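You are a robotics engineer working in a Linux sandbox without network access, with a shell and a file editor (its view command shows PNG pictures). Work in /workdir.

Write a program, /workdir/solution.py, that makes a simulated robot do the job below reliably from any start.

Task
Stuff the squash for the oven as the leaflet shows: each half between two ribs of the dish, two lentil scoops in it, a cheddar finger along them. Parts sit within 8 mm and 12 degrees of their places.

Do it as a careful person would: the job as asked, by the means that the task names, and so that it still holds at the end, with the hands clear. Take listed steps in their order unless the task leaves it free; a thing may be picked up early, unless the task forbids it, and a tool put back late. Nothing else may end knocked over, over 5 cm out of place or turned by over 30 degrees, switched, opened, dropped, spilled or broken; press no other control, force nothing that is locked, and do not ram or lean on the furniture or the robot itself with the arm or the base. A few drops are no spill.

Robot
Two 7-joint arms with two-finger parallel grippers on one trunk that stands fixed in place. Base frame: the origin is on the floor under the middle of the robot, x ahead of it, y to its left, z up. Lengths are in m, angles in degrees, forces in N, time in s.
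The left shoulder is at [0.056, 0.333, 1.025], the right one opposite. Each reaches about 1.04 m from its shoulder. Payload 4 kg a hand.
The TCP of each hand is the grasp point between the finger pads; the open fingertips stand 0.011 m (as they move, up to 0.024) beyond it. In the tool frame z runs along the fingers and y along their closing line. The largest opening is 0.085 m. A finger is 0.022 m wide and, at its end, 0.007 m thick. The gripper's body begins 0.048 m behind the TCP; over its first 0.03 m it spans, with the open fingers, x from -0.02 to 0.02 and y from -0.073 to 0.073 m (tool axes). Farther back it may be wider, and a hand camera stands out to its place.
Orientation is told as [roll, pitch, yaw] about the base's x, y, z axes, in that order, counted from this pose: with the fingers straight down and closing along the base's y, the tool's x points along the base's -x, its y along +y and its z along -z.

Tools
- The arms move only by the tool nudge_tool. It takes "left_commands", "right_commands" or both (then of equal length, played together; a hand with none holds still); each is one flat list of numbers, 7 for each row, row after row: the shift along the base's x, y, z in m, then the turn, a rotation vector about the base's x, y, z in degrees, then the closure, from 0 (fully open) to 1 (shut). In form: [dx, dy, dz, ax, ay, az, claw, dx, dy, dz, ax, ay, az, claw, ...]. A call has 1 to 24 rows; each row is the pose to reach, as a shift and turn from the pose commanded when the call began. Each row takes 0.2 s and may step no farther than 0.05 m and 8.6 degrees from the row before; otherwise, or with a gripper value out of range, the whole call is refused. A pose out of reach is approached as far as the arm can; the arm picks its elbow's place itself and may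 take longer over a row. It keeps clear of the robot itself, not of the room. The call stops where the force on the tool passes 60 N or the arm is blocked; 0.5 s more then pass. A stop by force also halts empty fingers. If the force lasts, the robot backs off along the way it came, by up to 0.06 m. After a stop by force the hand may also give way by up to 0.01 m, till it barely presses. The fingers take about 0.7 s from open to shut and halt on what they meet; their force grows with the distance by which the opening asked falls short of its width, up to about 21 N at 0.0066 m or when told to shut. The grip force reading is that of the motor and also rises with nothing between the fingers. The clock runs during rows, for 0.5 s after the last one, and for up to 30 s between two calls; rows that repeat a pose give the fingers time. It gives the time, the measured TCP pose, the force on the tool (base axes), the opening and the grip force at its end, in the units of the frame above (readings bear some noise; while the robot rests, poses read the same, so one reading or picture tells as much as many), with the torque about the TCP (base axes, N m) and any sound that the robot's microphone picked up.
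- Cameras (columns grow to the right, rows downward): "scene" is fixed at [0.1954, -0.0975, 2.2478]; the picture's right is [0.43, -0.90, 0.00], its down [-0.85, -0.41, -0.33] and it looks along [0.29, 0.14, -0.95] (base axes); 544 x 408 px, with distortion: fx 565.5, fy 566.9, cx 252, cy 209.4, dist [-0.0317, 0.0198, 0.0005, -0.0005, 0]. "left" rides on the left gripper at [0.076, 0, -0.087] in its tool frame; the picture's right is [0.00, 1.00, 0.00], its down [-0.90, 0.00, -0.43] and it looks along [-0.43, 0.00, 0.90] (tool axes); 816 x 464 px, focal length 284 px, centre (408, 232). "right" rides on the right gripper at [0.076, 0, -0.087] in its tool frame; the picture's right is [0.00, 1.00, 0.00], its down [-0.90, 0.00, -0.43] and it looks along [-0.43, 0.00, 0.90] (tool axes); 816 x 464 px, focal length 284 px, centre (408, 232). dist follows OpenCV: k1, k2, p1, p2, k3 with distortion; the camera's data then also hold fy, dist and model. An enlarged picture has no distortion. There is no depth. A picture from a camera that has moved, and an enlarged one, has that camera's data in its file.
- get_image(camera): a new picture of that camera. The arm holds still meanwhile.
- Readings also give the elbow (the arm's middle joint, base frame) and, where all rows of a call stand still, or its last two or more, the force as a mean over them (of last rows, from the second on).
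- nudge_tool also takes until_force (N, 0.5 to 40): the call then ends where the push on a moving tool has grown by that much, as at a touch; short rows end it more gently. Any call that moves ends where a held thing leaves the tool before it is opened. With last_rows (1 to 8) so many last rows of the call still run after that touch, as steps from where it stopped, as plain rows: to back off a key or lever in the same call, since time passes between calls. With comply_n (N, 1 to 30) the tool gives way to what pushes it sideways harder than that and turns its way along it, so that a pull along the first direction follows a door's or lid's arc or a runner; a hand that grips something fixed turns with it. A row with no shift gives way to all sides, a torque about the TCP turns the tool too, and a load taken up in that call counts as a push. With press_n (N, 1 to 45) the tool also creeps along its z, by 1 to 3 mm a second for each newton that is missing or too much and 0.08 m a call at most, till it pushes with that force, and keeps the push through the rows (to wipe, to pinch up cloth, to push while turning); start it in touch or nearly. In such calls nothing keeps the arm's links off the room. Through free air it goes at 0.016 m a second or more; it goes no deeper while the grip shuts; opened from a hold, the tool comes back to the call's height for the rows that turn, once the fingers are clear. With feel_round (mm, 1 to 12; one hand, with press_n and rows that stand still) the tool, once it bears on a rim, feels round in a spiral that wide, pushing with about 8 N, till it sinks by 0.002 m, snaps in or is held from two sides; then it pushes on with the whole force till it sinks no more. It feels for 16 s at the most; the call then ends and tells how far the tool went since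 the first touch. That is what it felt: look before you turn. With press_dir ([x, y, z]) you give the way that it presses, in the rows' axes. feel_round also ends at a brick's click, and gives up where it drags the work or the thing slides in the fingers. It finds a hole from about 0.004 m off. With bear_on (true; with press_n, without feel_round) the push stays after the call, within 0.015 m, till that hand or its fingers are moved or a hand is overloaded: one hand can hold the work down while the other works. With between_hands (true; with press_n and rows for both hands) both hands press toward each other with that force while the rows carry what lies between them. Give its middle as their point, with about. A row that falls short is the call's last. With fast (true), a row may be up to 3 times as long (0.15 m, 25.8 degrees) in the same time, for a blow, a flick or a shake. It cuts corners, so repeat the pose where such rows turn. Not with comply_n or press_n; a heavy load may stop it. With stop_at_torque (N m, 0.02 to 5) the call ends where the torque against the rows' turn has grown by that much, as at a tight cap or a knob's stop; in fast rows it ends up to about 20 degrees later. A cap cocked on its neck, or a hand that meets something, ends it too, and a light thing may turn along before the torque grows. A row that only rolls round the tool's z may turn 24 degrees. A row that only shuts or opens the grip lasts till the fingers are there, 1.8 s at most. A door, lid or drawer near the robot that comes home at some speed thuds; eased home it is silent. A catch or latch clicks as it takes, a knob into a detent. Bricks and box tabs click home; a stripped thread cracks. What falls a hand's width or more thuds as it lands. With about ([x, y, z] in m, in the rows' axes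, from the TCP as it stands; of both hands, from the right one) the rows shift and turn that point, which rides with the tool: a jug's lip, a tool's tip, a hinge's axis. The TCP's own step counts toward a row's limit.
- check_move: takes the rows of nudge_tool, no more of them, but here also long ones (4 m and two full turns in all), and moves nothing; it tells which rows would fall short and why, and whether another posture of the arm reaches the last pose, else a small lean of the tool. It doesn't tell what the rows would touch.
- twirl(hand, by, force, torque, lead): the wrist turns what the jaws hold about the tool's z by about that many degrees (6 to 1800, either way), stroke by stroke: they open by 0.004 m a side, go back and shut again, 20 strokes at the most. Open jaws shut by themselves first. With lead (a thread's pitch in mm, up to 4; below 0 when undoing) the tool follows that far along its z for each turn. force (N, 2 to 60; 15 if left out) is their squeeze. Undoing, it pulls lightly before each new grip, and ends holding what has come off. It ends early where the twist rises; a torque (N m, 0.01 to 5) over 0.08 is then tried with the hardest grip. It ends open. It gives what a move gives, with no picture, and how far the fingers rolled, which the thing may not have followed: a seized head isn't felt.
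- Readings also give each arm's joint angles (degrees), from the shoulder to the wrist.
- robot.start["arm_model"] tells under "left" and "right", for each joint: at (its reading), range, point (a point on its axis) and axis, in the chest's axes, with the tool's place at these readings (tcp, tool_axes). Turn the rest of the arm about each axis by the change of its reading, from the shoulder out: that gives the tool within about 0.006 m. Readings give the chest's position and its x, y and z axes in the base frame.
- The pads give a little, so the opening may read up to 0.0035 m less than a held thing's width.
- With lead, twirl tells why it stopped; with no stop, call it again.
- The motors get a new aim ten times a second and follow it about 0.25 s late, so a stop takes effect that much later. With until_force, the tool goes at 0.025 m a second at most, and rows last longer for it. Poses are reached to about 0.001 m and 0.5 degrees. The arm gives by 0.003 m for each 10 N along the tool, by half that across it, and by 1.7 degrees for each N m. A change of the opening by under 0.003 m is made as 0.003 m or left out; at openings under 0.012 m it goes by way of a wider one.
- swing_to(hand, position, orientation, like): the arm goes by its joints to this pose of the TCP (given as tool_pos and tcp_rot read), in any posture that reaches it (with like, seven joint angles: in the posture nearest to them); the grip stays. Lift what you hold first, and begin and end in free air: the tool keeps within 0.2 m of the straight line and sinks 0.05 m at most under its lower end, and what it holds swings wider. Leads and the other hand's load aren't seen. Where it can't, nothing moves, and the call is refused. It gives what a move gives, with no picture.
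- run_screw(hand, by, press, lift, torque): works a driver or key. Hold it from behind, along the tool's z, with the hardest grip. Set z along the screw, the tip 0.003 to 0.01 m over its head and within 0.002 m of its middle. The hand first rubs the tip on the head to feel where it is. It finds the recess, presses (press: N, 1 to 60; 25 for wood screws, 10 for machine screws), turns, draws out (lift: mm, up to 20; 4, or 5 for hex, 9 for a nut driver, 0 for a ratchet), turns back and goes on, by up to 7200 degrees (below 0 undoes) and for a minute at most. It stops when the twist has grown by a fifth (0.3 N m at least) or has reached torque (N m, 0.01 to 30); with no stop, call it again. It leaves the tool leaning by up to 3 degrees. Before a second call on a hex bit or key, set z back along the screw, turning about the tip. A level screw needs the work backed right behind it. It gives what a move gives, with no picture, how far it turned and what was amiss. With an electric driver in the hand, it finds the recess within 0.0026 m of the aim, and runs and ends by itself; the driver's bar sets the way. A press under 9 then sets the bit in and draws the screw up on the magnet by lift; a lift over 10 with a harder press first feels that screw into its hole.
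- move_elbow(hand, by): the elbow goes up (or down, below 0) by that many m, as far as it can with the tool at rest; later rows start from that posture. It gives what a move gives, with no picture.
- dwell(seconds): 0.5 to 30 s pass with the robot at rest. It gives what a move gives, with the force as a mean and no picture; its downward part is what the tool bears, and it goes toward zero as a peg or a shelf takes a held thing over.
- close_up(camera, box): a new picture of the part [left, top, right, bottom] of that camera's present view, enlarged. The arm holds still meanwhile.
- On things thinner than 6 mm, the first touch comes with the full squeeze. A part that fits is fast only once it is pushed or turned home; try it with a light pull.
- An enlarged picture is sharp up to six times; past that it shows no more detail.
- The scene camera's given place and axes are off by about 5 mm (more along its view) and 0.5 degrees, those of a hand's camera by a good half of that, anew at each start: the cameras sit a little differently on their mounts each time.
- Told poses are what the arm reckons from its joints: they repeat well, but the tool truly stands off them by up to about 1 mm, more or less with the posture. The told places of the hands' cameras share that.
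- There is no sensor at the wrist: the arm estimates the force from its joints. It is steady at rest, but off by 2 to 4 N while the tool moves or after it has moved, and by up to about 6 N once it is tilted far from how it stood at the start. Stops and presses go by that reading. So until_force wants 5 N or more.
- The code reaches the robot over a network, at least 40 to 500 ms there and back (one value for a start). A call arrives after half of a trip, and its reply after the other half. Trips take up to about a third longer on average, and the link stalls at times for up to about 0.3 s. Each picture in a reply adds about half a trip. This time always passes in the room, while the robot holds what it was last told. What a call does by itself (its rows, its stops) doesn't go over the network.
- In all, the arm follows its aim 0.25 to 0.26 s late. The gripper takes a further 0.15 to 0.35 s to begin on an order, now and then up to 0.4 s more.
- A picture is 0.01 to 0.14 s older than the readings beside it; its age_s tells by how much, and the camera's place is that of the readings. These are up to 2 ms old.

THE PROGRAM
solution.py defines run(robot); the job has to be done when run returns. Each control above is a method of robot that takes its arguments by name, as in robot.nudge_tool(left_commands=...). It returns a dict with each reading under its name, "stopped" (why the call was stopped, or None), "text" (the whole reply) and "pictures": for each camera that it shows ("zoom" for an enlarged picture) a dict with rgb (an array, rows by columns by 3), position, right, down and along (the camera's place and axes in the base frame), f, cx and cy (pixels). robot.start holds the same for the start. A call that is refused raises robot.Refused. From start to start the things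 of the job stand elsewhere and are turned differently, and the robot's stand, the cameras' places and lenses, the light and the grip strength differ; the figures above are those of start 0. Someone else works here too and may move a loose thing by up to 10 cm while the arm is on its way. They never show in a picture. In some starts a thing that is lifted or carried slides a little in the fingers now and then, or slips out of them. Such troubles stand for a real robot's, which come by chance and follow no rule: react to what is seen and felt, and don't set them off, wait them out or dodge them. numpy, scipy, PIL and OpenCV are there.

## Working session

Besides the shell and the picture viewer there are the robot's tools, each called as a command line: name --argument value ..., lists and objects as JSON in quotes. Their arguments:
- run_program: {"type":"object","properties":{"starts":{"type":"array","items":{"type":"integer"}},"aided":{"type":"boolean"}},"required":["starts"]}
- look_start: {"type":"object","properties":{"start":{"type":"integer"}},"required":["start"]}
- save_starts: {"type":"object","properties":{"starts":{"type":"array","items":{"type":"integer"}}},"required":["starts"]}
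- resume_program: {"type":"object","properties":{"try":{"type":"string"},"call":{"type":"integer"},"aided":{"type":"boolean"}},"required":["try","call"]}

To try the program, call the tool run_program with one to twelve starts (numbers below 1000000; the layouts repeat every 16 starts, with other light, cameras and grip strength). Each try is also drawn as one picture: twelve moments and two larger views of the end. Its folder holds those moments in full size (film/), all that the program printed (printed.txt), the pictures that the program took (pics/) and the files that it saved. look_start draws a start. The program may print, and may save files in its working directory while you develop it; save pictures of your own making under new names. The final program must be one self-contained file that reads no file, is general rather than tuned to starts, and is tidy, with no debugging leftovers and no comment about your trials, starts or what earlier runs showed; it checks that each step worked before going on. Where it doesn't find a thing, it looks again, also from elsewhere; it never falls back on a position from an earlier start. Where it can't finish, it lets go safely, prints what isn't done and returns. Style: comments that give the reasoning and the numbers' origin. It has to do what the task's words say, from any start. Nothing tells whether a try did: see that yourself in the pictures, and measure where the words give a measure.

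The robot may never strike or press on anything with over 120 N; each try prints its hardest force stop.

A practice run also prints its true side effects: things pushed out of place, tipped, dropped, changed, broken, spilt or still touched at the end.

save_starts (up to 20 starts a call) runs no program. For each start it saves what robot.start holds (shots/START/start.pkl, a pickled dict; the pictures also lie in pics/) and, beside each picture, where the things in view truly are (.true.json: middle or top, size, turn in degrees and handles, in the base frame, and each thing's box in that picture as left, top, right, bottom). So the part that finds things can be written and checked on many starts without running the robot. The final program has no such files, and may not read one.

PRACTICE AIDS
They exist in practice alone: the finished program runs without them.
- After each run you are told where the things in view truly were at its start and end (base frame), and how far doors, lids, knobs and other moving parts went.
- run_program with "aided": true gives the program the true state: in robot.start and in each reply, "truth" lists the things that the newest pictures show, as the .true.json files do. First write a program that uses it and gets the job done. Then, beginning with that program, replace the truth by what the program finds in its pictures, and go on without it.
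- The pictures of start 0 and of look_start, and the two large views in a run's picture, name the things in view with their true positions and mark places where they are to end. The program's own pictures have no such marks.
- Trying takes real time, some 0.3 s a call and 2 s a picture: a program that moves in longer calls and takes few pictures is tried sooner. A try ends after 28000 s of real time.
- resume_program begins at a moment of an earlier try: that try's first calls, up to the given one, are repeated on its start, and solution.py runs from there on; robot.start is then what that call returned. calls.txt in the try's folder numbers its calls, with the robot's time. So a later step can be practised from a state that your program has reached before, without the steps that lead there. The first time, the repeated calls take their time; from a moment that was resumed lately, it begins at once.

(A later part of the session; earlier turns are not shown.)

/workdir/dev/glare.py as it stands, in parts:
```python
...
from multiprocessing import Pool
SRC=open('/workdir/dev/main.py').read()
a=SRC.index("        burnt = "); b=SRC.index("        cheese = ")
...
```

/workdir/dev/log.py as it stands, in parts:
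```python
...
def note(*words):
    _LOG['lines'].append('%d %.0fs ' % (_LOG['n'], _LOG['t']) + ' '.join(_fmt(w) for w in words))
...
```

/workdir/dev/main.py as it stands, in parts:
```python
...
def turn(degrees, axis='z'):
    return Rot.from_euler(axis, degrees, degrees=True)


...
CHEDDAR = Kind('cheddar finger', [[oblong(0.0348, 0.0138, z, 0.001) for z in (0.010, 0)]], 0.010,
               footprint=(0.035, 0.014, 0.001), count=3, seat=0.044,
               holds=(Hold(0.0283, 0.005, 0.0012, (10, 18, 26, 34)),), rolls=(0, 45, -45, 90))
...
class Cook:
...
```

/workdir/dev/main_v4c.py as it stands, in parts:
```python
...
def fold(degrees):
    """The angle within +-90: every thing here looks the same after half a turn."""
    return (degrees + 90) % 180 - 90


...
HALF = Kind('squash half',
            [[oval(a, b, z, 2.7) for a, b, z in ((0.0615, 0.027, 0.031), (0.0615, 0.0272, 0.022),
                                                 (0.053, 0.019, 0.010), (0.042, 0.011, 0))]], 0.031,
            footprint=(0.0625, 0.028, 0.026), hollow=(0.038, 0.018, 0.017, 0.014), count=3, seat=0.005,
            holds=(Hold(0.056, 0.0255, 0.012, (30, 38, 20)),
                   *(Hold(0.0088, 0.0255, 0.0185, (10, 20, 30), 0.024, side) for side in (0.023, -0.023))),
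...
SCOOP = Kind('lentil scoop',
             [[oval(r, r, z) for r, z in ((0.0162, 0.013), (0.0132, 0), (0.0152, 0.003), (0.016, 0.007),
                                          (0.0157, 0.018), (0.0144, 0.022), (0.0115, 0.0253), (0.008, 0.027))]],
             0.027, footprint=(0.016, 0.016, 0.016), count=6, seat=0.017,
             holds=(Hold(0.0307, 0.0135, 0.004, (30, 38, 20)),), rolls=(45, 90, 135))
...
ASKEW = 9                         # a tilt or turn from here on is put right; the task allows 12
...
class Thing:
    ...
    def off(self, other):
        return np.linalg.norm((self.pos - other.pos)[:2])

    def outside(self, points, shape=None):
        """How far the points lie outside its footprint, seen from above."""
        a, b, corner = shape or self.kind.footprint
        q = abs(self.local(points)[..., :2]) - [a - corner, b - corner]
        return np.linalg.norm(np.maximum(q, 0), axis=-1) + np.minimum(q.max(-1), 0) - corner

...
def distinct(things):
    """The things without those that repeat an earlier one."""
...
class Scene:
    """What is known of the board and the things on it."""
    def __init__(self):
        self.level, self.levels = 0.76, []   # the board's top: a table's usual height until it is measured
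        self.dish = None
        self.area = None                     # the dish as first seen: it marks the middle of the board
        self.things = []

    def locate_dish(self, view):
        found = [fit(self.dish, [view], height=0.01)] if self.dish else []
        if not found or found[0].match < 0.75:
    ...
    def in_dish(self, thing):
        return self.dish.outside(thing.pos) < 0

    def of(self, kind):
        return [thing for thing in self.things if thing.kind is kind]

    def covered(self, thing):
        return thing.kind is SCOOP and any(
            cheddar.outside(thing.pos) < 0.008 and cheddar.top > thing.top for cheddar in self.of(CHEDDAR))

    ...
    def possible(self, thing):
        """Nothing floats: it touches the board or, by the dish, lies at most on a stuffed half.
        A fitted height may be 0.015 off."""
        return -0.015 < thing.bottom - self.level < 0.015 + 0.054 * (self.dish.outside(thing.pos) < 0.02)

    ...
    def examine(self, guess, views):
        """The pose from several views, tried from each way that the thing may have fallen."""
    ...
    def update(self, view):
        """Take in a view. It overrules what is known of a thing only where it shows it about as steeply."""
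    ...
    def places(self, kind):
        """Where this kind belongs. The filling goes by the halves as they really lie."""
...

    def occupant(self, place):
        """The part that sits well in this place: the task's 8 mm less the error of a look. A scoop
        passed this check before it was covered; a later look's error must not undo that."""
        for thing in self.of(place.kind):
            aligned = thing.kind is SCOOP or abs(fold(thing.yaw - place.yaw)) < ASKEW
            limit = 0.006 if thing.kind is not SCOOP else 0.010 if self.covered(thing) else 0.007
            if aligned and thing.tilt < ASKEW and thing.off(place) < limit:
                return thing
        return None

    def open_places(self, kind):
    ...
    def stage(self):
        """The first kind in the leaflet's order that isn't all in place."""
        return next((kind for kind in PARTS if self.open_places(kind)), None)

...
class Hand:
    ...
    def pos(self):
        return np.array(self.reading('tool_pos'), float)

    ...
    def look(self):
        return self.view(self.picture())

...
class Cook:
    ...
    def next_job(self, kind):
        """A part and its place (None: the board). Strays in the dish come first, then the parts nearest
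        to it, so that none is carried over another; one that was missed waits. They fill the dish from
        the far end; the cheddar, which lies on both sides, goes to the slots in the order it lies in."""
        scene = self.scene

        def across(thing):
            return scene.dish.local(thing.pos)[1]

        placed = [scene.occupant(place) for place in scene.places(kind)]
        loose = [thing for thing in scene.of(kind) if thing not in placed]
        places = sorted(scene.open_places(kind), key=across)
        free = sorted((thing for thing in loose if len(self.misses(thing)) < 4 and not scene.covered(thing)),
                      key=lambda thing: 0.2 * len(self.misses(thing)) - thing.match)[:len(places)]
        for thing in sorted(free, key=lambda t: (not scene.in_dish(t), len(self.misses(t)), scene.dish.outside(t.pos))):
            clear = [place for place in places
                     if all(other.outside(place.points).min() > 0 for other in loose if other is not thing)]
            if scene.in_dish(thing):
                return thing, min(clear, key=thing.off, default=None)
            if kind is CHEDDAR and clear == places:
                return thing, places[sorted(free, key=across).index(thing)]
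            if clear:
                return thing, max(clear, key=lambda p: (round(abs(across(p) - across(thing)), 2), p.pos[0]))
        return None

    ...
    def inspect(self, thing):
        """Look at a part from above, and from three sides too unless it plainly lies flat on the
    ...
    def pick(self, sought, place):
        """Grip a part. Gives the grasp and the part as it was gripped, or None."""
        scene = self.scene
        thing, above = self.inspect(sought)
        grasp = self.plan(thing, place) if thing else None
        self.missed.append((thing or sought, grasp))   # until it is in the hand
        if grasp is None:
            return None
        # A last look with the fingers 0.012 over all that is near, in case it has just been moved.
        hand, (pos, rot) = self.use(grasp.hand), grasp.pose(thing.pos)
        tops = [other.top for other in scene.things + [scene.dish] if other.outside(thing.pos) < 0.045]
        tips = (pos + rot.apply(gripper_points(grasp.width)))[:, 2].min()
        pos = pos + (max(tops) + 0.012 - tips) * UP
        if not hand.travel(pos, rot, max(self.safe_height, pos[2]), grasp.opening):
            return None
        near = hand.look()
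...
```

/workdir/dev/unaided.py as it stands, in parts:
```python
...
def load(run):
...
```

```bash
cd /workdir && pgrep -af tiltstat; grep -v skip /tmp/ts0.txt | tail -n 2; grep -v skip /tmp/ts1.txt | tail -n 2; cat > /tmp/an.py <<'EOF'
import pickle,numpy as np
R=pickle.load(open('/tmp/tilt0.pkl','rb'))+pickle.load(open('/tmp/tilt1.pkl','rb'))
print(len(R))
up=[r for r in R if r['tt']<9]; tl=[r for r in R if r['tt']>=9]
print('upright',len(up),'tilted',len(tl))
g=np.array([r['fs']/r['ls'] for r in up]); print('gain upright pct',np.percentile(g,[50,90,99,99.9,100]).round(2))
print('upright with big gain')
for r in sorted(up,key=lambda r:-r['fs']/r['ls'])[:40]:
    print(r['run'],r['n'],r['what'][:3],'tz%.3f'%r['tz'],'loc',(r['loc'][:2]*1000).round(0) if r['loc'] is not None else None,'nv',r['nv'],'lm%.2f ls%.2f fm%.2f fs%.2f gain%.2f ft%.0f dz%.1f dxy%.1f'%(r['lm'],r['ls'],r['fm'],r['fs'],r['fs']/r['ls'],r['ft'],1000*(r['fpos'][2]-r['lpos'][2]),1000*np.linalg.norm((r['fpos']-r['lpos'])[:2])))
print('tilted, level fit near a spot')
for r in sorted(tl,key=lambda r:r['fs']/max(r['ls'],.01)):
    if r['hl'] is None or np.hypot(abs(r['hl'][0])-0.0175,r['hl'][1])>0.012: continue
    print(r['run'],r['n'],r['what'][:3],'TT',r['tt'],'tz%.3f'%r['tz'],'loc',(r['hl'][:2]*1000).round(0),'nv',r['nv'],'lm%.2f ls%.2f fm%.2f fs%.2f gain%.2f ft%.0f dz%.1f dxy%.1f'%(r['lm'],r['ls'],r['fm'],r['fs'],r['fs']/max(r['ls'],.01),r['ft'],1000*(r['fpos'][2]-r['lpos'][2]),1000*np.linalg.norm((r['fpos']-r['lpos'])[:2])))
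EOF
python3 /tmp/an.py
```

```text
014_start16 679
013_start1 679
014_start18 706
013_start3 706
1385
upright 1179 tilted 206
gain upright pct [1.06 1.14 1.87 3.87 4.07]
upright with big gain
022_start44 209 ins tz0.809 loc [40.  3.] nv 4 lm0.28 ls0.19 fm0.90 fs0.78 gain4.07 ft175 dz15.4 dxy3.0
020_start41 405 ins tz0.809 loc [ 28. -20.] nv 4 lm0.25 ls0.18 fm0.83 fs0.69 gain3.88 ft170 dz15.1 dxy2.4
022_start44 201 sur tz0.809 loc [40.  3.] nv 3 lm0.27 ls0.20 fm0.89 fs0.79 gain3.85 ft177 dz13.9 dxy7.9
020_start44 234 sur tz0.778 loc [66. 40.] nv 3 lm0.35 ls0.27 fm0.88 fs0.70 gain2.64 ft22 dz-11.8 dxy4.2
020_start44 321 sur tz0.778 loc [65. 39.] nv 3 lm0.49 ls0.34 fm0.97 fs0.80 gain2.40 ft166 dz-17.7 dxy7.4
020_start44 258 sur tz0.778 loc [66. 40.] nv 3 lm0.54 ls0.35 fm0.88 fs0.77 gain2.17 ft164 dz-16.2 dxy6.3
020_start44 356 sur tz0.778 loc [65. 39.] nv 3 lm0.51 ls0.35 fm0.96 fs0.76 gain2.17 ft167 dz-16.2 dxy6.6
020_start41 397 sur tz0.809 loc [ 28. -20.] nv 2 lm0.47 ls0.36 fm0.92 fs0.77 gain2.14 ft19 dz17.4 dxy7.3
020_start44 285 sur tz0.778 loc [66. 40.] nv 3 lm0.48 ls0.35 fm0.88 fs0.75 gain2.14 ft19 dz-12.5 dxy5.4
020_start44 266 ins tz0.778 loc [66. 40.] nv 4 lm0.49 ls0.34 fm0.78 fs0.68 gain2.03 ft179 dz-15.5 dxy0.2
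020_start44 364 ins tz0.778 loc [65. 39.] nv 4 lm0.50 ls0.35 fm0.79 fs0.67 gain1.90 ft175 dz-17.6 dxy0.3
020_start44 329 ins tz0.778 loc [65. 39.] nv 4 lm0.48 ls0.35 fm0.79 fs0.66 gain1.88 ft9 dz-12.0 dxy0.0
020_start44 293 ins tz0.778 loc [66. 40.] nv 4 lm0.53 ls0.37 fm0.77 fs0.69 gain1.87 ft174 dz-15.7 dxy0.7
020_start44 242 ins tz0.778 loc [66. 40.] nv 4 lm0.53 ls0.38 fm0.78 fs0.65 gain1.69 ft171 dz-15.8 dxy0.7
020_start42 653 ins tz0.790 loc [21.  0.] nv 3 lm0.57 ls0.40 fm0.77 fs0.60 gain1.48 ft34 dz3.8 dxy1.0
034_start78 408 ins tz0.790 loc [17. -2.] nv 1 lm0.66 ls0.56 fm0.95 fs0.84 gain1.48 ft130 dz-19.6 dxy9.0
024_start72 182 sur tz0.790 loc [17. -1.] nv 3 lm0.71 ls0.50 fm0.76 fs0.71 gain1.43 ft176 dz-0.8 dxy0.8
020_start42 549 ins tz0.790 loc [-18.   0.] nv 3 lm0.67 ls0.51 fm0.85 fs0.69 gain1.34 ft28 dz2.2 dxy1.0
021_start48 202 sur tz0.790 loc [-18.   0.] nv 2 lm0.79 ls0.59 fm0.87 fs0.78 gain1.33 ft13 dz3.8 dxy0.9
034_start78 547 sur tz0.790 loc [17. -2.] nv 2 lm0.78 ls0.57 fm0.86 fs0.74 gain1.31 ft21 dz3.9 dxy1.2
035_start80 181 sur tz0.790 loc [-18.   1.] nv 2 lm0.79 ls0.60 fm0.90 fs0.78 gain1.29 ft166 dz-0.1 dxy0.3
024_start60 181 sur tz0.790 loc [17. -2.] nv 3 lm0.75 ls0.57 fm0.81 fs0.73 gain1.28 ft176 dz-1.0 dxy1.0
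024_start72 182 sur tz0.790 loc [-17.   1.] nv 2 lm0.82 ls0.61 fm0.92 fs0.78 gain1.28 ft13 dz3.1 dxy0.7
020_start42 623 ins tz0.790 loc [21.  0.] nv 2 lm0.64 ls0.51 fm0.80 fs0.65 gain1.27 ft150 dz-3.3 dxy2.5
022_start41 251 ins tz0.790 loc [17.  1.] nv 2 lm0.68 ls0.57 fm0.83 fs0.71 gain1.26 ft17 dz-3.9 dxy2.6
022_start44 301 ins tz0.790 loc [18.  1.] nv 1 lm0.79 ls0.69 fm0.98 fs0.86 gain1.24 ft142 dz-16.2 dxy8.5
019_start44 413 sur tz0.790 loc [-20.  -0.] nv 3 lm0.66 ls0.50 fm0.69 fs0.62 gain1.24 ft169 dz-1.5 dxy1.0
034_start78 717 sur tz0.790 loc [-18.   0.] nv 2 lm0.77 ls0.59 fm0.85 fs0.73 gain1.24 ft175 dz-9.2 dxy1.6
017_start23 182 sur tz0.790 loc [18. -1.] nv 2 lm0.77 ls0.56 fm0.82 fs0.70 gain1.24 ft161 dz-0.3 dxy0.3
018_start33 180 sur tz0.790 loc [17. -1.] nv 2 lm0.78 ls0.59 fm0.83 fs0.73 gain1.23 ft8 dz2.5 dxy0.7
034_start78 717 sur tz0.790 loc [17. -2.] nv 2 lm0.73 ls0.55 fm0.81 fs0.68 gain1.22 ft162 dz-0.4 dxy0.2
034_start79 303 ins tz0.790 loc [20. -1.] nv 2 lm0.65 ls0.51 fm0.82 fs0.62 gain1.22 ft42 dz1.9 dxy2.4
034_start78 583 ins tz0.790 loc [19.  1.] nv 4 lm0.58 ls0.43 fm0.64 fs0.53 gain1.22 ft80 dz0.3 dxy1.7
030_start1011 204 sur tz0.790 loc [-19.  -1.] nv 3 lm0.76 ls0.58 fm0.81 fs0.70 gain1.22 ft14 dz2.4 dxy0.2
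023_start59 535 sur tz0.790 loc [17. -0.] nv 2 lm0.79 ls0.60 fm0.82 fs0.74 gain1.22 ft172 dz-1.4 dxy1.1
034_start78 284 ins tz0.790 loc [17. -2.] nv 2 lm0.67 ls0.52 fm0.78 fs0.63 gain1.21 ft18 dz1.4 dxy0.3
034_start78 636 sur tz0.790 loc [19.  1.] nv 3 lm0.63 ls0.48 fm0.68 fs0.58 gain1.21 ft171 dz-1.4 dxy1.1
020_start42 516 ins tz0.790 loc [-18.   0.] nv 3 lm0.65 ls0.53 fm0.81 fs0.64 gain1.21 ft28 dz0.4 dxy0.3
024_start60 181 sur tz0.790 loc [-19.   0.] nv 2 lm0.89 ls0.65 fm0.92 fs0.79 gain1.21 ft165 dz-1.8 dxy0.5
035_start81 196 sur tz0.790 loc [12.  0.] nv 2 lm0.79 ls0.57 fm0.81 fs0.69 gain1.20 ft12 dz3.6 dxy0.9
tilted, level fit near a spot
019_start41 209 sur TT 180 tz0.790 loc [-22.  -0.] nv 2 lm0.80 ls0.68 fm0.89 fs0.76 gain1.12 ft172 dz-2.2 dxy0.6
019_start41 262 sur TT 180 tz0.790 loc [-23.   1.] nv 2 lm0.84 ls0.72 fm0.89 fs0.81 gain1.12 ft5 dz2.5 dxy0.3
019_start41 345 sur TT 180 tz0.790 loc [-22.  -0.] nv 2 lm0.78 ls0.68 fm0.88 fs0.77 gain1.13 ft5 dz2.7 dxy0.2
019_start41 332 sur TT 180 tz0.790 loc [-23.   1.] nv 2 lm0.82 ls0.68 fm0.87 fs0.77 gain1.13 ft173 dz-1.5 dxy0.3
034_start78 246 ins TT 180 tz0.790 loc [-8.  2.] nv 4 lm0.76 ls0.61 fm0.84 fs0.71 gain1.15 ft10 dz1.7 dxy0.2
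019_start43 361 sur TT 90 tz0.792 loc [26.  1.] nv 3 lm0.59 ls0.47 fm0.66 fs0.55 gain1.15 ft88 dz1.7 dxy0.2
019_start45 369 sur TT 88 tz0.792 loc [12.  3.] nv 2 lm0.75 ls0.56 fm0.81 fs0.66 gain1.17 ft84 dz1.3 dxy0.5
019_start43 466 sur TT 91 tz0.792 loc [25.  1.] nv 3 lm0.57 ls0.46 fm0.65 fs0.54 gain1.17 ft103 dz0.9 dxy0.1
019_start45 435 sur TT 88 tz0.792 loc [12.  3.] nv 2 lm0.75 ls0.57 fm0.78 fs0.68 gain1.19 ft83 dz0.4 dxy0.9
019_start45 461 sur TT 88 tz0.792 loc [13.  2.] nv 2 lm0.75 ls0.57 fm0.83 fs0.69 gain1.20 ft80 dz2.0 dxy0.9
019_start46 455 sur TT 88 tz0.792 loc [-20.  -1.] nv 2 lm0.79 ls0.61 fm0.93 fs0.74 gain1.20 ft84 dz1.2 dxy1.2
019_start45 487 sur TT 88 tz0.792 loc [12.  3.] nv 2 lm0.75 ls0.57 fm0.80 fs0.68 gain1.21 ft89 dz1.0 dxy0.5
019_start46 377 sur TT 88 tz0.792 loc [-20.  -1.] nv 2 lm0.82 ls0.62 fm0.91 fs0.75 gain1.21 ft85 dz0.6 dxy1.2
019_start46 416 sur TT 88 tz0.792 loc [-20.  -1.] nv 2 lm0.77 ls0.60 fm0.89 fs0.73 gain1.21 ft84 dz1.9 dxy1.2
019_start46 442 sur TT 88 tz0.792 loc [-21.  -0.] nv 2 lm0.86 ls0.65 fm0.98 fs0.80 gain1.22 ft85 dz0.5 dxy1.1
019_start45 396 sur TT 88 tz0.792 loc [12.  3.] nv 2 lm0.73 ls0.56 fm0.77 fs0.68 gain1.22 ft89 dz0.6 dxy0.5
019_start45 500 sur TT 88 tz0.792 loc [13.  2.] nv 2 lm0.76 ls0.58 fm0.84 fs0.71 gain1.22 ft80 dz1.0 dxy1.0
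019_start41 332 sur TT 88 tz0.792 loc [15.  4.] nv 2 lm0.73 ls0.58 fm0.84 fs0.71 gain1.23 ft81 dz1.0 dxy0.5
019_start46 403 sur TT 88 tz0.792 loc [-21.  -1.] nv 2 lm0.81 ls0.64 fm0.97 fs0.78 gain1.23 ft77 dz1.8 dxy1.3
019_start41 240 sur TT 88 tz0.792 loc [16.  2.] nv 2 lm0.74 ls0.59 fm0.86 fs0.73 gain1.23 ft80 dz2.2 dxy0.6
019_start41 345 sur TT 88 tz0.792 loc [15.  2.] nv 2 lm0.77 ls0.60 fm0.89 fs0.74 gain1.23 ft79 dz1.4 dxy0.5
019_start46 338 sur TT 88 tz0.792 loc [-20.  -1.] nv 2 lm0.79 ls0.60 fm0.92 fs0.74 gain1.23 ft84 dz1.8 dxy1.3
019_start46 311 sur TT 88 tz0.792 loc [-21.  -1.] nv 2 lm0.76 ls0.58 fm0.89 fs0.72 gain1.23 ft84 dz3.4 dxy1.3
019_start43 410 sur TT 91 tz0.792 loc [25.  1.] nv 3 lm0.58 ls0.44 fm0.65 fs0.56 gain1.25 ft89 dz2.1 dxy0.2
019_start46 255 sur TT 88 tz0.792 loc [-21.  -0.] nv 2 lm0.83 ls0.65 fm0.97 fs0.82 gain1.26 ft86 dz0.7 dxy1.0
019_start45 345 sur TT 88 tz0.792 loc [12.  4.] nv 2 lm0.74 ls0.58 fm0.83 fs0.73 gain1.27 ft85 dz2.6 dxy0.8
019_start41 240 sur TT 180 tz0.790 loc [-22.  -0.] nv 2 lm0.75 ls0.57 fm0.88 fs0.73 gain1.27 ft6 dz4.5 dxy0.3
022_start41 320 sur TT 88 tz0.792 loc [-11.  -3.] nv 2 lm0.79 ls0.58 fm0.86 fs0.74 gain1.28 ft87 dz-0.5 dxy1.4
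019_start43 479 sur TT 91 tz0.792 loc [24. -0.] nv 3 lm0.60 ls0.50 fm0.72 fs0.65 gain1.29 ft90 dz1.4 dxy0.4
019_start41 262 sur TT 88 tz0.792 loc [14.  4.] nv 2 lm0.74 ls0.59 fm0.87 fs0.76 gain1.29 ft92 dz0.6 dxy0.3
019_start43 389 sur TT 91 tz0.792 loc [24. -1.] nv 3 lm0.59 ls0.48 fm0.71 fs0.63 gain1.29 ft94 dz1.3 dxy0.2
034_start78 238 sur TT 180 tz0.790 loc [-8.  1.] nv 3 lm0.66 ls0.54 fm0.83 fs0.70 gain1.29 ft168 dz-0.2 dxy1.5
019_start46 351 sur TT 88 tz0.792 loc [-21.  -1.] nv 2 lm0.84 ls0.64 fm0.96 fs0.82 gain1.29 ft86 dz1.1 dxy1.1
019_start46 225 sur TT 88 tz0.792 loc [-21.  -0.] nv 2 lm0.87 ls0.64 fm0.98 fs0.83 gain1.30 ft86 dz0.9 dxy1.1
019_start41 185 sur TT 180 tz0.790 loc [-22.  -0.] nv 2 lm0.77 ls0.63 fm0.92 fs0.82 gain1.30 ft155 dz-1.6 dxy1.9
019_start44 413 sur TT 88 tz0.792 loc [17. -3.] nv 2 lm0.82 ls0.60 fm0.89 fs0.78 gain1.30 ft94 dz0.0 dxy1.2
019_start45 289 sur TT 88 tz0.792 loc [13.  3.] nv 2 lm0.76 ls0.54 fm0.83 fs0.71 gain1.31 ft89 dz3.5 dxy1.1
019_start46 206 sur TT 88 tz0.792 loc [-21.  -1.] nv 2 lm0.85 ls0.64 fm0.98 fs0.84 gain1.31 ft86 dz0.8 dxy1.0
019_start41 209 sur TT 88 tz0.792 loc [15.  2.] nv 2 lm0.73 ls0.57 fm0.86 fs0.74 gain1.31 ft80 dz1.3 dxy0.5
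019_start45 409 sur TT 88 tz0.792 loc [13.  2.] nv 2 lm0.70 ls0.53 fm0.80 fs0.69 gain1.31 ft78 dz3.7 dxy1.2
019_start46 119 sur TT 89 tz0.792 loc [-21.  -0.] nv 2 lm0.86 ls0.64 fm0.97 fs0.84 gain1.32 ft86 dz1.2 dxy1.2
020_start42 403 sur TT 88 tz0.792 loc [15. -1.] nv 2 lm0.75 ls0.56 fm0.91 fs0.74 gain1.33 ft89 dz1.5 dxy1.8
020_start41 555 ins TT 88 tz0.792 loc [-11.  -0.] nv 4 lm0.70 ls0.52 fm0.86 fs0.71 gain1.36 ft79 dz0.9 dxy1.0
020_start41 547 sur TT 88 tz0.792 loc [-12.  -0.] nv 2 lm0.72 ls0.54 fm0.91 fs0.74 gain1.36 ft89 dz1.2 dxy1.0
020_start41 590 ins TT 88 tz0.792 loc [-13.  -0.] nv 4 lm0.69 ls0.55 fm0.89 fs0.75 gain1.37 ft83 dz0.9 dxy0.4
019_start41 303 sur TT 180 tz0.790 loc [-23.   0.] nv 2 lm0.69 ls0.57 fm0.89 fs0.78 gain1.37 ft176 dz0.1 dxy0.5
020_start41 461 ins TT 88 tz0.793 loc [-10.  -2.] nv 4 lm0.70 ls0.51 fm0.87 fs0.70 gain1.38 ft79 dz0.4 dxy1.1
022_start41 328 ins TT 88 tz0.792 loc [-10.  -2.] nv 4 lm0.72 ls0.52 fm0.85 fs0.71 gain1.38 ft84 dz0.7 dxy1.3
019_start44 274 sur TT 88 tz0.792 loc [10.  1.] nv 3 lm0.72 ls0.54 fm0.89 fs0.75 gain1.38 ft89 dz1.3 dxy1.6
034_start79 273 ins TT 88 tz0.792 loc [-12.   2.] nv 4 lm0.61 ls0.45 fm0.77 fs0.62 gain1.38 ft83 dz0.4 dxy1.3
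019_start41 262 sur TT 100 tz0.793 loc [-21.   2.] nv 3 lm0.62 ls0.47 fm0.79 fs0.66 gain1.39 ft95 dz0.5 dxy0.8
019_start47 456 sur TT 126 tz0.794 loc [-20.   2.] nv 3 lm0.74 ls0.54 fm0.91 fs0.75 gain1.40 ft109 dz2.3 dxy0.3
019_start47 412 sur TT 126 tz0.794 loc [-19.   1.] nv 3 lm0.69 ls0.50 fm0.91 fs0.70 gain1.40 ft110 dz1.9 dxy0.4
023_start55 390 sur TT 88 tz0.792 loc [ 9. -1.] nv 2 lm0.73 ls0.54 fm0.87 fs0.75 gain1.40 ft85 dz2.7 dxy0.5
022_start42 232 ins TT 88 tz0.792 loc [-9.  2.] nv 4 lm0.72 ls0.50 fm0.85 fs0.70 gain1.40 ft84 dz1.2 dxy1.3
034_start79 160 sur TT 88 tz0.793 loc [-11.   4.] nv 2 lm0.53 ls0.43 fm0.70 fs0.61 gain1.40 ft85 dz3.0 dxy0.4
019_start47 443 sur TT 126 tz0.794 loc [-19.   1.] nv 3 lm0.71 ls0.53 fm0.93 fs0.74 gain1.40 ft110 dz1.6 dxy0.4
019_start43 466 sur TT 88 tz0.792 loc [21. -0.] nv 2 lm0.69 ls0.47 fm0.79 fs0.67 gain1.40 ft92 dz0.8 dxy1.6
019_start43 479 sur TT 88 tz0.792 loc [20. -1.] nv 2 lm0.64 ls0.46 fm0.78 fs0.65 gain1.41 ft71 dz1.3 dxy0.7
020_start41 435 ins TT 88 tz0.793 loc [-10.  -2.] nv 4 lm0.65 ls0.49 fm0.86 fs0.69 gain1.41 ft79 dz1.3 dxy0.6
019_start41 185 sur TT 88 tz0.792 loc [15.  2.] nv 2 lm0.75 ls0.54 fm0.88 fs0.77 gain1.42 ft81 dz3.0 dxy0.8
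019_start41 303 sur TT 88 tz0.792 loc [15.  3.] nv 2 lm0.71 ls0.52 fm0.86 fs0.74 gain1.42 ft90 dz2.5 dxy0.4
019_start41 240 sur TT 100 tz0.793 loc [-20.   2.] nv 3 lm0.55 ls0.43 fm0.80 fs0.61 gain1.42 ft98 dz1.9 dxy1.0
019_start43 311 sur TT 88 tz0.792 loc [6. 0.] nv 3 lm0.68 ls0.49 fm0.85 fs0.69 gain1.42 ft92 dz0.9 dxy0.9
019_start44 391 sur TT 88 tz0.792 loc [18. -3.] nv 2 lm0.75 ls0.55 fm0.89 fs0.78 gain1.43 ft93 dz1.0 dxy1.6
019_start46 500 sur TT 132 tz0.795 loc [-18.  -3.] nv 2 lm0.70 ls0.51 fm0.93 fs0.72 gain1.43 ft113 dz5.2 dxy1.6
020_start41 479 sur TT 88 tz0.793 loc [-12.  -3.] nv 2 lm0.71 ls0.50 fm0.89 fs0.72 gain1.44 ft91 dz2.8 dxy1.8
020_start41 427 sur TT 88 tz0.793 loc [-11.  -3.] nv 2 lm0.71 ls0.52 fm0.92 fs0.75 gain1.44 ft90 dz2.7 dxy1.9
023_start55 398 ins TT 88 tz0.792 loc [ 9. -2.] nv 4 lm0.76 ls0.53 fm0.91 fs0.76 gain1.45 ft86 dz0.7 dxy1.4
019_start41 303 sur TT 100 tz0.793 loc [-20.   1.] nv 3 lm0.60 ls0.45 fm0.80 fs0.66 gain1.45 ft99 dz1.1 dxy0.9
020_start41 513 sur TT 88 tz0.792 loc [-11.  -1.] nv 2 lm0.68 ls0.50 fm0.93 fs0.73 gain1.45 ft90 dz3.0 dxy1.6
020_start41 521 ins TT 88 tz0.792 loc [-10.  -0.] nv 4 lm0.64 ls0.47 fm0.84 fs0.69 gain1.46 ft78 dz1.3 dxy0.7
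019_start44 312 sur TT 88 tz0.792 loc [10.  1.] nv 3 lm0.65 ls0.49 fm0.88 fs0.73 gain1.47 ft89 dz1.7 dxy1.8
020_start41 487 ins TT 88 tz0.793 loc [-10.  -2.] nv 4 lm0.68 ls0.47 fm0.86 fs0.69 gain1.48 ft78 dz0.8 dxy1.1
019_start43 436 sur TT 91 tz0.792 loc [25. -0.] nv 3 lm0.54 ls0.44 fm0.72 fs0.65 gain1.48 ft92 dz2.4 dxy0.1
020_start41 453 sur TT 88 tz0.793 loc [-12.  -3.] nv 2 lm0.70 ls0.52 fm0.93 fs0.77 gain1.49 ft90 dz1.7 dxy1.5
019_start44 413 sur TT 88 tz0.792 loc [12. -0.] nv 3 lm0.59 ls0.44 fm0.79 fs0.66 gain1.49 ft86 dz1.4 dxy1.7
019_start44 391 sur TT 88 tz0.792 loc [13.  1.] nv 3 lm0.61 ls0.45 fm0.78 fs0.67 gain1.49 ft88 dz1.6 dxy1.8
034_start79 265 sur TT 88 tz0.792 loc [-12.   2.] nv 2 lm0.60 ls0.43 fm0.73 fs0.64 gain1.50 ft84 dz1.8 dxy2.0
020_start41 618 sur TT 88 tz0.792 loc [-14.  -1.] nv 2 lm0.74 ls0.53 fm0.90 fs0.79 gain1.50 ft86 dz1.2 dxy0.9
020_start41 582 sur TT 88 tz0.792 loc [-14.  -0.] nv 2 lm0.73 ls0.54 fm0.91 fs0.81 gain1.50 ft87 dz2.1 dxy1.0
020_start41 640 sur TT 88 tz0.792 loc [-15.   1.] nv 2 lm0.75 ls0.54 fm0.90 fs0.82 gain1.51 ft87 dz2.1 dxy1.1
023_start59 407 sur TT 88 tz0.792 loc [14. -4.] nv 2 lm0.76 ls0.52 fm0.93 fs0.80 gain1.54 ft78 dz2.7 dxy0.8
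023_start55 240 sur TT 88 tz0.792 loc [21. -1.] nv 2 lm0.57 ls0.43 fm0.75 fs0.66 gain1.55 ft87 dz2.5 dxy1.1
020_start42 411 ins TT 88 tz0.792 loc [15. -0.] nv 4 lm0.64 ls0.44 fm0.84 fs0.70 gain1.59 ft84 dz2.6 dxy1.7
019_start46 479 sur TT 132 tz0.795 loc [-18.  -4.] nv 2 lm0.70 ls0.46 fm0.95 fs0.75 gain1.62 ft113 dz5.2 dxy1.4
022_start42 224 sur TT 88 tz0.792 loc [-9.  2.] nv 3 lm0.59 ls0.40 fm0.82 fs0.65 gain1.63 ft82 dz3.2 dxy1.7
023_start55 248 ins TT 88 tz0.792 loc [21. -2.] nv 4 lm0.65 ls0.43 fm0.83 fs0.71 gain1.63 ft88 dz1.1 dxy1.4
034_start79 168 ins TT 88 tz0.793 loc [-10.   2.] nv 4 lm0.48 ls0.35 fm0.74 fs0.62 gain1.79 ft87 dz3.2 dxy1.6
023_start59 415 ins TT 88 tz0.792 loc [14. -3.] nv 4 lm0.59 ls0.40 fm0.86 fs0.73 gain1.82 ft82 dz4.9 dxy0.4
```

```bash
cd /workdir && cat > /tmp/an2.py <<'EOF'
import pickle,numpy as np,collections
R=pickle.load(open('/tmp/tilt0.pkl','rb'))+pickle.load(open('/tmp/tilt1.pkl','rb'))
def line(r): return ' '.join(map(str,(r['run'],r['n'],r['what'][:3],'TT',r['tt'],'tz%.3f'%r['tz'],'loc',(r['hl'][:2]*1000).round(0) if r['hl'] is not None else None,'nv',r['nv'],'lm%.2f ls%.2f fm%.2f fs%.2f gain%.2f ft%.0f dz%.1f dxy%.1f'%(r['lm'],r['ls'],r['fm'],r['fs'],r['fs']/max(r['ls'],.01),r['ft'],1000*(r['fpos'][2]-r['lpos'][2]),1000*np.linalg.norm((r['fpos']-r['lpos'])[:2])))))
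print(sorted(collections.Counter((int(r['tt']),round(r['tz'],3)) for r in R).items()))
seated=[r for r in R if r['tt']<9 and abs(r['tz']-0.79)<0.002]
print('seated',len(seated),'old false',sum(r['lm']<0.92 and r['fs']>1.2*r['ls'] and 9<min(r['ft'],180-r['ft']) for r in seated))
print('seated with side-like best fit')
for r in sorted([r for r in seated if abs(r['ft']-90)<45],key=lambda r:-r['fs']/r['ls'])[:25]: print(line(r))
print('slanted truths')
for r in R:
    if 3<r['tt']<80 or 135<r['tt']<175: print(line(r))
side=[r for r in R if 80<=r['tt']<=135 and r['tz']>0.788 and r['tz']<0.797]
print('side',len(side),np.percentile([r['ft'] for r in side],[0,2,10,50,90,98,100]).round(),np.percentile([r['fs']/r['ls'] for r in side],[0,2,10,50,90,100]).round(2))
print('dz seated',np.percentile([1000*(r['fpos'][2]-r['lpos'][2]) for r in seated if r['fs']>1.15*r['ls']],[0,2,10,50,90,98,100]).round(1))
EOF
python3 /tmp/an2.py
```

```text
[((0, np.float64(0.778)), 10), ((0, np.float64(0.79)), 1163), ((0, np.float64(0.809)), 4), ((6, np.float64(0.792)), 2), ((27, np.float64(0.799)), 2), ((34, np.float64(0.802)), 2), ((35, np.float64(0.798)), 1), ((45, np.float64(0.803)), 2), ((47, np.float64(0.802)), 3), ((49, np.float64(0.803)), 2), ((54, np.float64(0.799)), 2), ((57, np.float64(0.806)), 1), ((58, np.float64(0.806)), 5), ((59, np.float64(0.799)), 2), ((81, np.float64(0.782)), 2), ((82, np.float64(0.782)), 2), ((83, np.float64(0.782)), 4), ((85, np.float64(0.795)), 2), ((86, np.float64(0.8)), 1), ((88, np.float64(0.78)), 34), ((88, np.float64(0.781)), 4), ((88, np.float64(0.792)), 79), ((88, np.float64(0.793)), 8), ((88, np.float64(0.811)), 2), ((89, np.float64(0.792)), 6), ((90, np.float64(0.792)), 2), ((91, np.float64(0.792)), 5), ((96, np.float64(0.783)), 2), ((97, np.float64(0.783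)), 1), ((100, np.float64(0.793)), 5), ((109, np.float64(0.785)), 1), ((113, np.float64(0.781)), 2), ((126, np.float64(0.794)), 3), ((132, np.float64(0.795)), 2), ((160, np.float64(0.781)), 2), ((162, np.float64(0.781)), 2), ((180, np.float64(0.79)), 13)]
seated 1163 old false 22
seated with side-like best fit
034_start78 408 ins TT 0 tz0.790 loc [18. -2.] nv 1 lm0.66 ls0.56 fm0.95 fs0.84 gain1.48 ft130 dz-19.6 dxy9.0
034_start78 583 ins TT 0 tz0.790 loc [21.  1.] nv 4 lm0.58 ls0.43 fm0.64 fs0.53 gain1.22 ft80 dz0.3 dxy1.7
018_start38 225 sur TT 0 tz0.790 loc [19. -1.] nv 2 lm0.72 ls0.56 fm0.83 fs0.66 gain1.18 ft70 dz2.6 dxy1.0
020_start42 729 sur TT 0 tz0.790 loc [23. -0.] nv 2 lm0.72 ls0.55 fm0.80 fs0.64 gain1.18 ft132 dz-2.0 dxy0.8
021_start50 182 sur TT 0 tz0.790 loc [21. -1.] nv 2 lm0.72 ls0.57 fm0.84 fs0.66 gain1.16 ft69 dz1.9 dxy1.0
023_start55 551 sur TT 0 tz0.790 loc [19. -1.] nv 2 lm0.71 ls0.57 fm0.84 fs0.66 gain1.16 ft117 dz0.2 dxy3.9
034_start78 613 sur TT 0 tz0.790 loc [21.  1.] nv 3 lm0.67 ls0.53 fm0.75 fs0.61 gain1.16 ft71 dz0.8 dxy1.9
034_start79 303 ins TT 0 tz0.790 loc [22.  1.] nv 2 lm0.72 ls0.57 fm0.83 fs0.66 gain1.15 ft121 dz-0.4 dxy3.2
020_start44 630 ins TT 0 tz0.790 loc [19.  2.] nv 4 lm0.76 ls0.64 fm0.92 fs0.73 gain1.13 ft65 dz-8.8 dxy5.1
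035_start80 181 sur TT 0 tz0.790 loc [19. -1.] nv 2 lm0.70 ls0.59 fm0.84 fs0.66 gain1.13 ft70 dz1.8 dxy1.2
020_start42 683 sur TT 0 tz0.790 loc [22. -0.] nv 2 lm0.72 ls0.59 fm0.82 fs0.66 gain1.12 ft49 dz0.3 dxy0.3
021_start51 184 sur TT 0 tz0.790 loc [18. -3.] nv 2 lm0.69 ls0.57 fm0.80 fs0.64 gain1.12 ft70 dz0.2 dxy1.5
034_start79 340 sur TT 0 tz0.790 loc [21. -0.] nv 2 lm0.64 ls0.51 fm0.76 fs0.57 gain1.12 ft66 dz1.2 dxy0.3
020_start42 687 ins TT 0 tz0.790 loc [23. -1.] nv 2 lm0.72 ls0.59 fm0.81 fs0.66 gain1.11 ft46 dz2.1 dxy0.4
034_start78 717 sur TT 0 tz0.790 loc [21.  1.] nv 3 lm0.68 ls0.55 fm0.78 fs0.61 gain1.11 ft71 dz0.3 dxy1.8
034_start79 299 sur TT 0 tz0.790 loc [22.  1.] nv 2 lm0.73 ls0.60 fm0.80 fs0.66 gain1.11 ft121 dz-1.0 dxy3.3
020_start42 578 sur TT 0 tz0.790 loc [23. -1.] nv 2 lm0.72 ls0.57 fm0.78 fs0.63 gain1.11 ft58 dz1.7 dxy0.6
020_start42 403 sur TT 0 tz0.790 loc [21. -1.] nv 2 lm0.71 ls0.60 fm0.81 fs0.66 gain1.10 ft129 dz-0.8 dxy3.2
018_start39 211 sur TT 0 tz0.790 loc [22.  1.] nv 2 lm0.79 ls0.66 fm0.86 fs0.72 gain1.10 ft127 dz-1.7 dxy2.7
020_start42 508 sur TT 0 tz0.790 loc [23. -1.] nv 2 lm0.77 ls0.60 fm0.82 fs0.65 gain1.09 ft46 dz2.1 dxy2.0
034_start78 617 ins TT 0 tz0.790 loc [21.  1.] nv 3 lm0.68 ls0.56 fm0.76 fs0.61 gain1.08 ft71 dz0.4 dxy1.9
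020_start42 541 sur TT 0 tz0.790 loc [23. -0.] nv 2 lm0.73 ls0.59 fm0.79 fs0.63 gain1.07 ft65 dz3.6 dxy1.4
034_start79 265 sur TT 0 tz0.790 loc [22.  0.] nv 2 lm0.72 ls0.60 fm0.83 fs0.64 gain1.07 ft114 dz-0.0 dxy3.0
020_start44 470 sur TT 0 tz0.790 loc [19.  2.] nv 3 lm0.86 ls0.70 fm0.90 fs0.74 gain1.06 ft76 dz-1.3 dxy1.3
034_start76 452 sur TT 0 tz0.790 loc [20. -0.] nv 2 lm0.80 ls0.69 fm0.86 fs0.73 gain1.06 ft69 dz-1.1 dxy1.8
slanted truths
034_start78 575 sur TT 47 tz0.802 loc [-8. 39.] nv 3 lm0.53 ls0.38 fm0.84 fs0.73 gain1.91 ft44 dz10.7 dxy1.5
034_start78 583 ins TT 47 tz0.802 loc [-7. 41.] nv 4 lm0.46 ls0.35 fm0.85 fs0.74 gain2.14 ft149 dz7.8 dxy3.4
023_start58 220 sur TT 27 tz0.799 loc [  7. -46.] nv 2 lm0.62 ls0.42 fm0.92 fs0.79 gain1.91 ft28 dz9.8 dxy3.4
023_start58 228 ins TT 27 tz0.799 loc [  7. -45.] nv 4 lm0.63 ls0.46 fm0.94 fs0.79 gain1.71 ft32 dz5.9 dxy2.0
022_start41 114 sur TT 54 tz0.799 loc [-20. -45.] nv 2 lm0.65 ls0.50 fm0.98 fs0.89 gain1.77 ft51 dz6.5 dxy2.1
022_start41 122 ins TT 54 tz0.799 loc [-18. -40.] nv 4 lm0.60 ls0.43 fm0.94 fs0.79 gain1.81 ft53 dz6.6 dxy3.4
022_start41 209 sur TT 45 tz0.803 loc [ 4. 38.] nv 3 lm0.47 ls0.39 fm0.90 fs0.74 gain1.88 ft36 dz11.5 dxy2.7
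022_start41 217 ins TT 45 tz0.803 loc [ 4. 41.] nv 4 lm0.41 ls0.30 fm0.91 fs0.73 gain2.43 ft33 dz11.2 dxy2.0
022_start41 243 sur TT 34 tz0.802 loc [20. 45.] nv 2 lm0.56 ls0.37 fm0.87 fs0.76 gain2.05 ft36 dz10.4 dxy4.2
022_start41 251 ins TT 34 tz0.802 loc [22. 42.] nv 4 lm0.48 ls0.37 fm0.96 fs0.81 gain2.20 ft143 dz7.8 dxy2.5
020_start42 508 sur TT 162 tz0.781 loc [51. 40.] nv 3 lm0.48 ls0.35 fm0.78 fs0.66 gain1.88 ft12 dz-6.2 dxy1.8
020_start42 516 ins TT 162 tz0.781 loc [52. 41.] nv 4 lm0.66 ls0.52 fm0.84 fs0.66 gain1.28 ft169 dz-9.1 dxy1.2
020_start42 541 sur TT 160 tz0.781 loc [47. 41.] nv 3 lm0.50 ls0.39 fm0.75 fs0.59 gain1.53 ft163 dz-8.3 dxy2.7
020_start42 549 ins TT 160 tz0.781 loc [49. 41.] nv 4 lm0.65 ls0.49 fm0.78 fs0.65 gain1.32 ft169 dz-8.9 dxy1.1
019_start46 479 sur TT 6 tz0.792 loc [23. -3.] nv 2 lm0.81 ls0.64 fm0.82 fs0.68 gain1.05 ft70 dz-0.8 dxy1.7
019_start46 500 sur TT 6 tz0.792 loc [23. -2.] nv 2 lm0.78 ls0.66 fm0.83 fs0.70 gain1.07 ft16 dz1.1 dxy0.1
019_start42 277 sur TT 35 tz0.798 loc [  6. -50.] nv 2 lm0.71 ls0.52 fm0.99 fs0.91 gain1.75 ft138 dz5.5 dxy2.7
022_start42 320 sur TT 49 tz0.803 loc [ 22. -39.] nv 2 lm0.66 ls0.52 fm0.95 fs0.84 gain1.63 ft46 dz10.2 dxy3.0
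022_start42 328 ins TT 49 tz0.803 loc [ 21. -41.] nv 4 lm0.44 ls0.31 fm0.92 fs0.76 gain2.47 ft139 dz9.7 dxy3.9
020_start41 130 sur TT 59 tz0.799 loc [-10. -45.] nv 2 lm0.56 ls0.40 fm0.96 fs0.82 gain2.03 ft56 dz9.3 dxy2.5
020_start41 138 ins TT 59 tz0.799 loc [ -8. -40.] nv 4 lm0.50 ls0.38 fm0.96 fs0.80 gain2.12 ft58 dz9.0 dxy4.1
019_start43 172 sur TT 47 tz0.802 loc [ 24. -43.] nv 3 lm0.49 ls0.36 fm0.92 fs0.75 gain2.08 ft47 dz10.9 dxy4.4
019_start43 361 sur TT 57 tz0.806 loc [-30.  -1.] nv 3 lm0.27 ls0.19 fm0.77 fs0.62 gain3.20 ft118 dz14.7 dxy4.1
019_start43 389 sur TT 58 tz0.806 loc [-32.  -3.] nv 3 lm0.28 ls0.20 fm0.75 fs0.62 gain3.04 ft120 dz13.7 dxy4.6
019_start43 410 sur TT 58 tz0.806 loc [-30.  -1.] nv 3 lm0.30 ls0.19 fm0.77 fs0.61 gain3.23 ft122 dz14.1 dxy4.0
019_start43 436 sur TT 58 tz0.806 loc [-32.   1.] nv 3 lm0.29 ls0.22 fm0.76 fs0.63 gain2.83 ft120 dz12.4 dxy4.5
019_start43 466 sur TT 58 tz0.806 loc [-30.  -2.] nv 3 lm0.27 ls0.22 fm0.79 fs0.64 gain2.96 ft120 dz13.7 dxy4.5
019_start43 479 sur TT 58 tz0.806 loc [-32.   1.] nv 3 lm0.27 ls0.19 fm0.77 fs0.62 gain3.29 ft65 dz16.2 dxy2.6
side 112 [ 71.  77.  80.  86.  94. 110. 113.] [1.15 1.17 1.22 1.4  1.56 1.83]
dz seated [-19.6 -12.3  -2.3  -1.1   2.5   3.8   3.9]
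```

```bash
cd /workdir && python3 - <<'EOF'
s=open('dev/main.py').read()
def rep(a,b):
    global s
    assert s.count(a)==1,(s.count(a),a)
    s=s.replace(a,b)
rep('''        self.things = []

    def locate_dish''','''        self.things = []
        self.passed = []                     # parts that a look from all round found well placed

    def locate_dish''')
rep('''        """Nothing floats: it touches the board or, by the dish, lies at most on a stuffed half.
        A fitted height may be 0.015 off."""
        return -0.015''','''        """Nothing floats: it touches the board or, by the dish, lies at most on a stuffed half (a
        fitted height may be 0.015 off). And nothing props up a scoop that is down in a half: it
        stands, or lies on its side (a fitted tilt may be 25 off). Other tilts only fit its shadow."""
        if thing.kind is SCOOP and abs(thing.tilt - 90) > 25 and self.in_dish(thing) and any(
                half.outside(thing.pos, HALF.hollow[:3]) < 0 and thing.pos[2] < half.top for half in self.of(HALF)):
            return False
        return -0.015''')
rep('''    def occupant(self, place):
        """The part that sits well in this place: the task's 8 mm less the error of a look. A scoop
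        passed this check before it was covered; a later look's error must not undo that."""
        for thing in self.of(place.kind):
            aligned = thing.kind is SCOOP or abs(fold(thing.yaw - place.yaw)) < ASKEW
            limit = 0.006 if thing.kind is not SCOOP else 0.010 if self.covered(thing) else 0.007
            if aligned and thing.tilt < ASKEW and thing.off(place) < limit:
                return thing
        return None
''','''    def trusted(self, thing):
        """Whether it was found well placed by a better look than a survey has of it: one from all
        round, or one before it was covered. A later look's error of 0.003 must not undo that."""
        return self.covered(thing) or any(old.kind is thing.kind and old.off(thing) < 0.003 for old in self.passed)

    def occupant(self, place):
        """The part that sits well in this place: the task's 8 mm less the error of a look."""
        limit = 0.007 if place.kind is SCOOP else 0.006
        for thing in self.of(place.kind):
            aligned = thing.tilt < ASKEW and (thing.kind is SCOOP or abs(fold(thing.yaw - place.yaw)) < ASKEW)
            if aligned and thing.off(place) < limit or self.trusted(thing) and thing.off(place) < limit + 0.003:
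                return thing
        return None

    def placed(self, kind):
        return [self.occupant(place) for place in self.places(kind)]
''')
rep('''        placed = [scene.occupant(place) for place in scene.places(kind)]
        loose = [thing for thing in scene.of(kind) if thing not in placed]
''','''        loose = [thing for thing in scene.of(kind) if thing not in scene.placed(kind)]
''')
rep('''        thing, above = self.inspect(sought)
        grasp =''','''        thing, above = self.inspect(sought)
        if thing and thing in scene.placed(thing.kind):
            scene.passed.append(thing)
            return None
        grasp =''')
open('dev/main.py','w').write(s)
EOF
awk 'length>120' dev/main.py; diff dev/main_v4c.py dev/main.py | wc -l
cat > /tmp/t2.py <<'EOF'
import sys; sys.path.insert(0,'/workdir/dev')
from unaided import *
np.set_printoptions(suppress=True)
V=load('036_start2707'); C={}
def v(n):
    if n not in C: C[n]=V[n][0]()
    return C[n]
fm=lambda t:'%s %s t%.0f m%.2f'%(t.kind.name[-5:],(t.pos*1000).round(1),t.tilt,t.match)
for level in (0.7585,0.7595,0.7605):
    sc=Scene(); sc.locate_dish(v(15)); sc.level=level; print('level',level)
    for over,sides,sl,extra in ((266,(268,272),(274,276,278),(280,)),(286,(288,291),(293,295,297),(300,))):
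        sc.locate_dish(v(over)); vs=[]; sc.things=[t for t in sc.things if sc.in_dish(t)]
        for n in sides: sc.update(v(n))
        for n in sl: vs.append(v(n)); sc.update(vs[-1])
        sc.things=distinct([sc.examine(t,vs) if sc.in_dish(t) else t for t in sc.things])
        print(over,[fm(t) for t in sc.things if t.tilt>5],sc.stage().name)
        for n in extra: sc.update(v(n))
EOF
python3 /tmp/t2.py
```

```text
44
level 0.7585
266 [] cheddar finger
286 [] cheddar finger
level 0.7595
266 [] cheddar finger
286 [] cheddar finger
level 0.7605
266 [] cheddar finger
286 [] cheddar finger
```

```bash
cd /workdir && cat dev/stress.py && cat > dev/doubt.py <<'EOF'

# every survey misreads one well-placed part of each kind
_survey = Cook.survey
def _bad(s, again):
    r = _survey(s, again)
    for kind, swing in ((HALF, turn(13)), (SCOOP, turn(80, 'x')), (CHEDDAR, turn(14))):
        T = sorted((t for t in s.scene.of(kind) if s.scene.in_dish(t) and not s.scene.covered(t) and t.tilt < 5), key=lambda t: (round(t.pos[1] / 0.04), t.pos[0]))
        if len(T) == kind.count and not (kind is HALF and any(s.scene.in_dish(t) for t in s.scene.of(SCOOP))):
            t = min(T, key=lambda t: t.off(s.scene.places(kind)[0])); t.rot = swing * t.rot; note('MISREAD', t)
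    return r
Cook.survey = _bad
EOF
cat dev/main.py dev/log.py dev/doubt.py > solution.py
```

```text
# ---------------------------------------------------------------- stress test: lets go of parts on purpose
ROUNDS = 30
_P = {0.056: 0.45, 0.031: 0.4, 0.028: 0.5}
_get = _Log.__getattr__
def _stress(s, k):
    g = _get(s, k)
    if k != 'nudge_tool': return g
    def h(**kw):
        if 'rng' not in _LOG: _LOG['rng'] = np.random.default_rng(int(abs(s.start['right_joint angles'][0] * 1000 + s.start['left_tool_pos'][1] * 1e5)))
        rng = _LOG['rng']
        side = 'left' if 'left_commands' in kw else 'right'; rows = np.array(kw[side + '_commands']).reshape(-1, 7)
        last = next(r for r in _LOG['out'][::-1] if side + '_finger_force' in r); gap = last[side + '_finger_gap']
        if last[side + '_finger_force'] > 0.8 and np.linalg.norm(rows[-1, :2]) > 0.09 and rng.random() < _P[min(_P, key=lambda w: abs(w - gap))] and _LOG.get('drops', 0) < 7:
            n = len(rows); k0 = int(rng.uniform(0.25, 0.9) * n)
            rows[k0:, 6] -= 0.1; rows = rows[:k0 + 3]
            r = g(**{side + '_commands': rows.ravel().tolist()}); r['stopped'] = 'FAKE DROP'; _LOG['drops'] = _LOG.get('drops', 0) + 1
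            note('FAKE', gap, k0, n); return r
        return g(**kw)
    return h
_Log.__getattr__ = _stress
```

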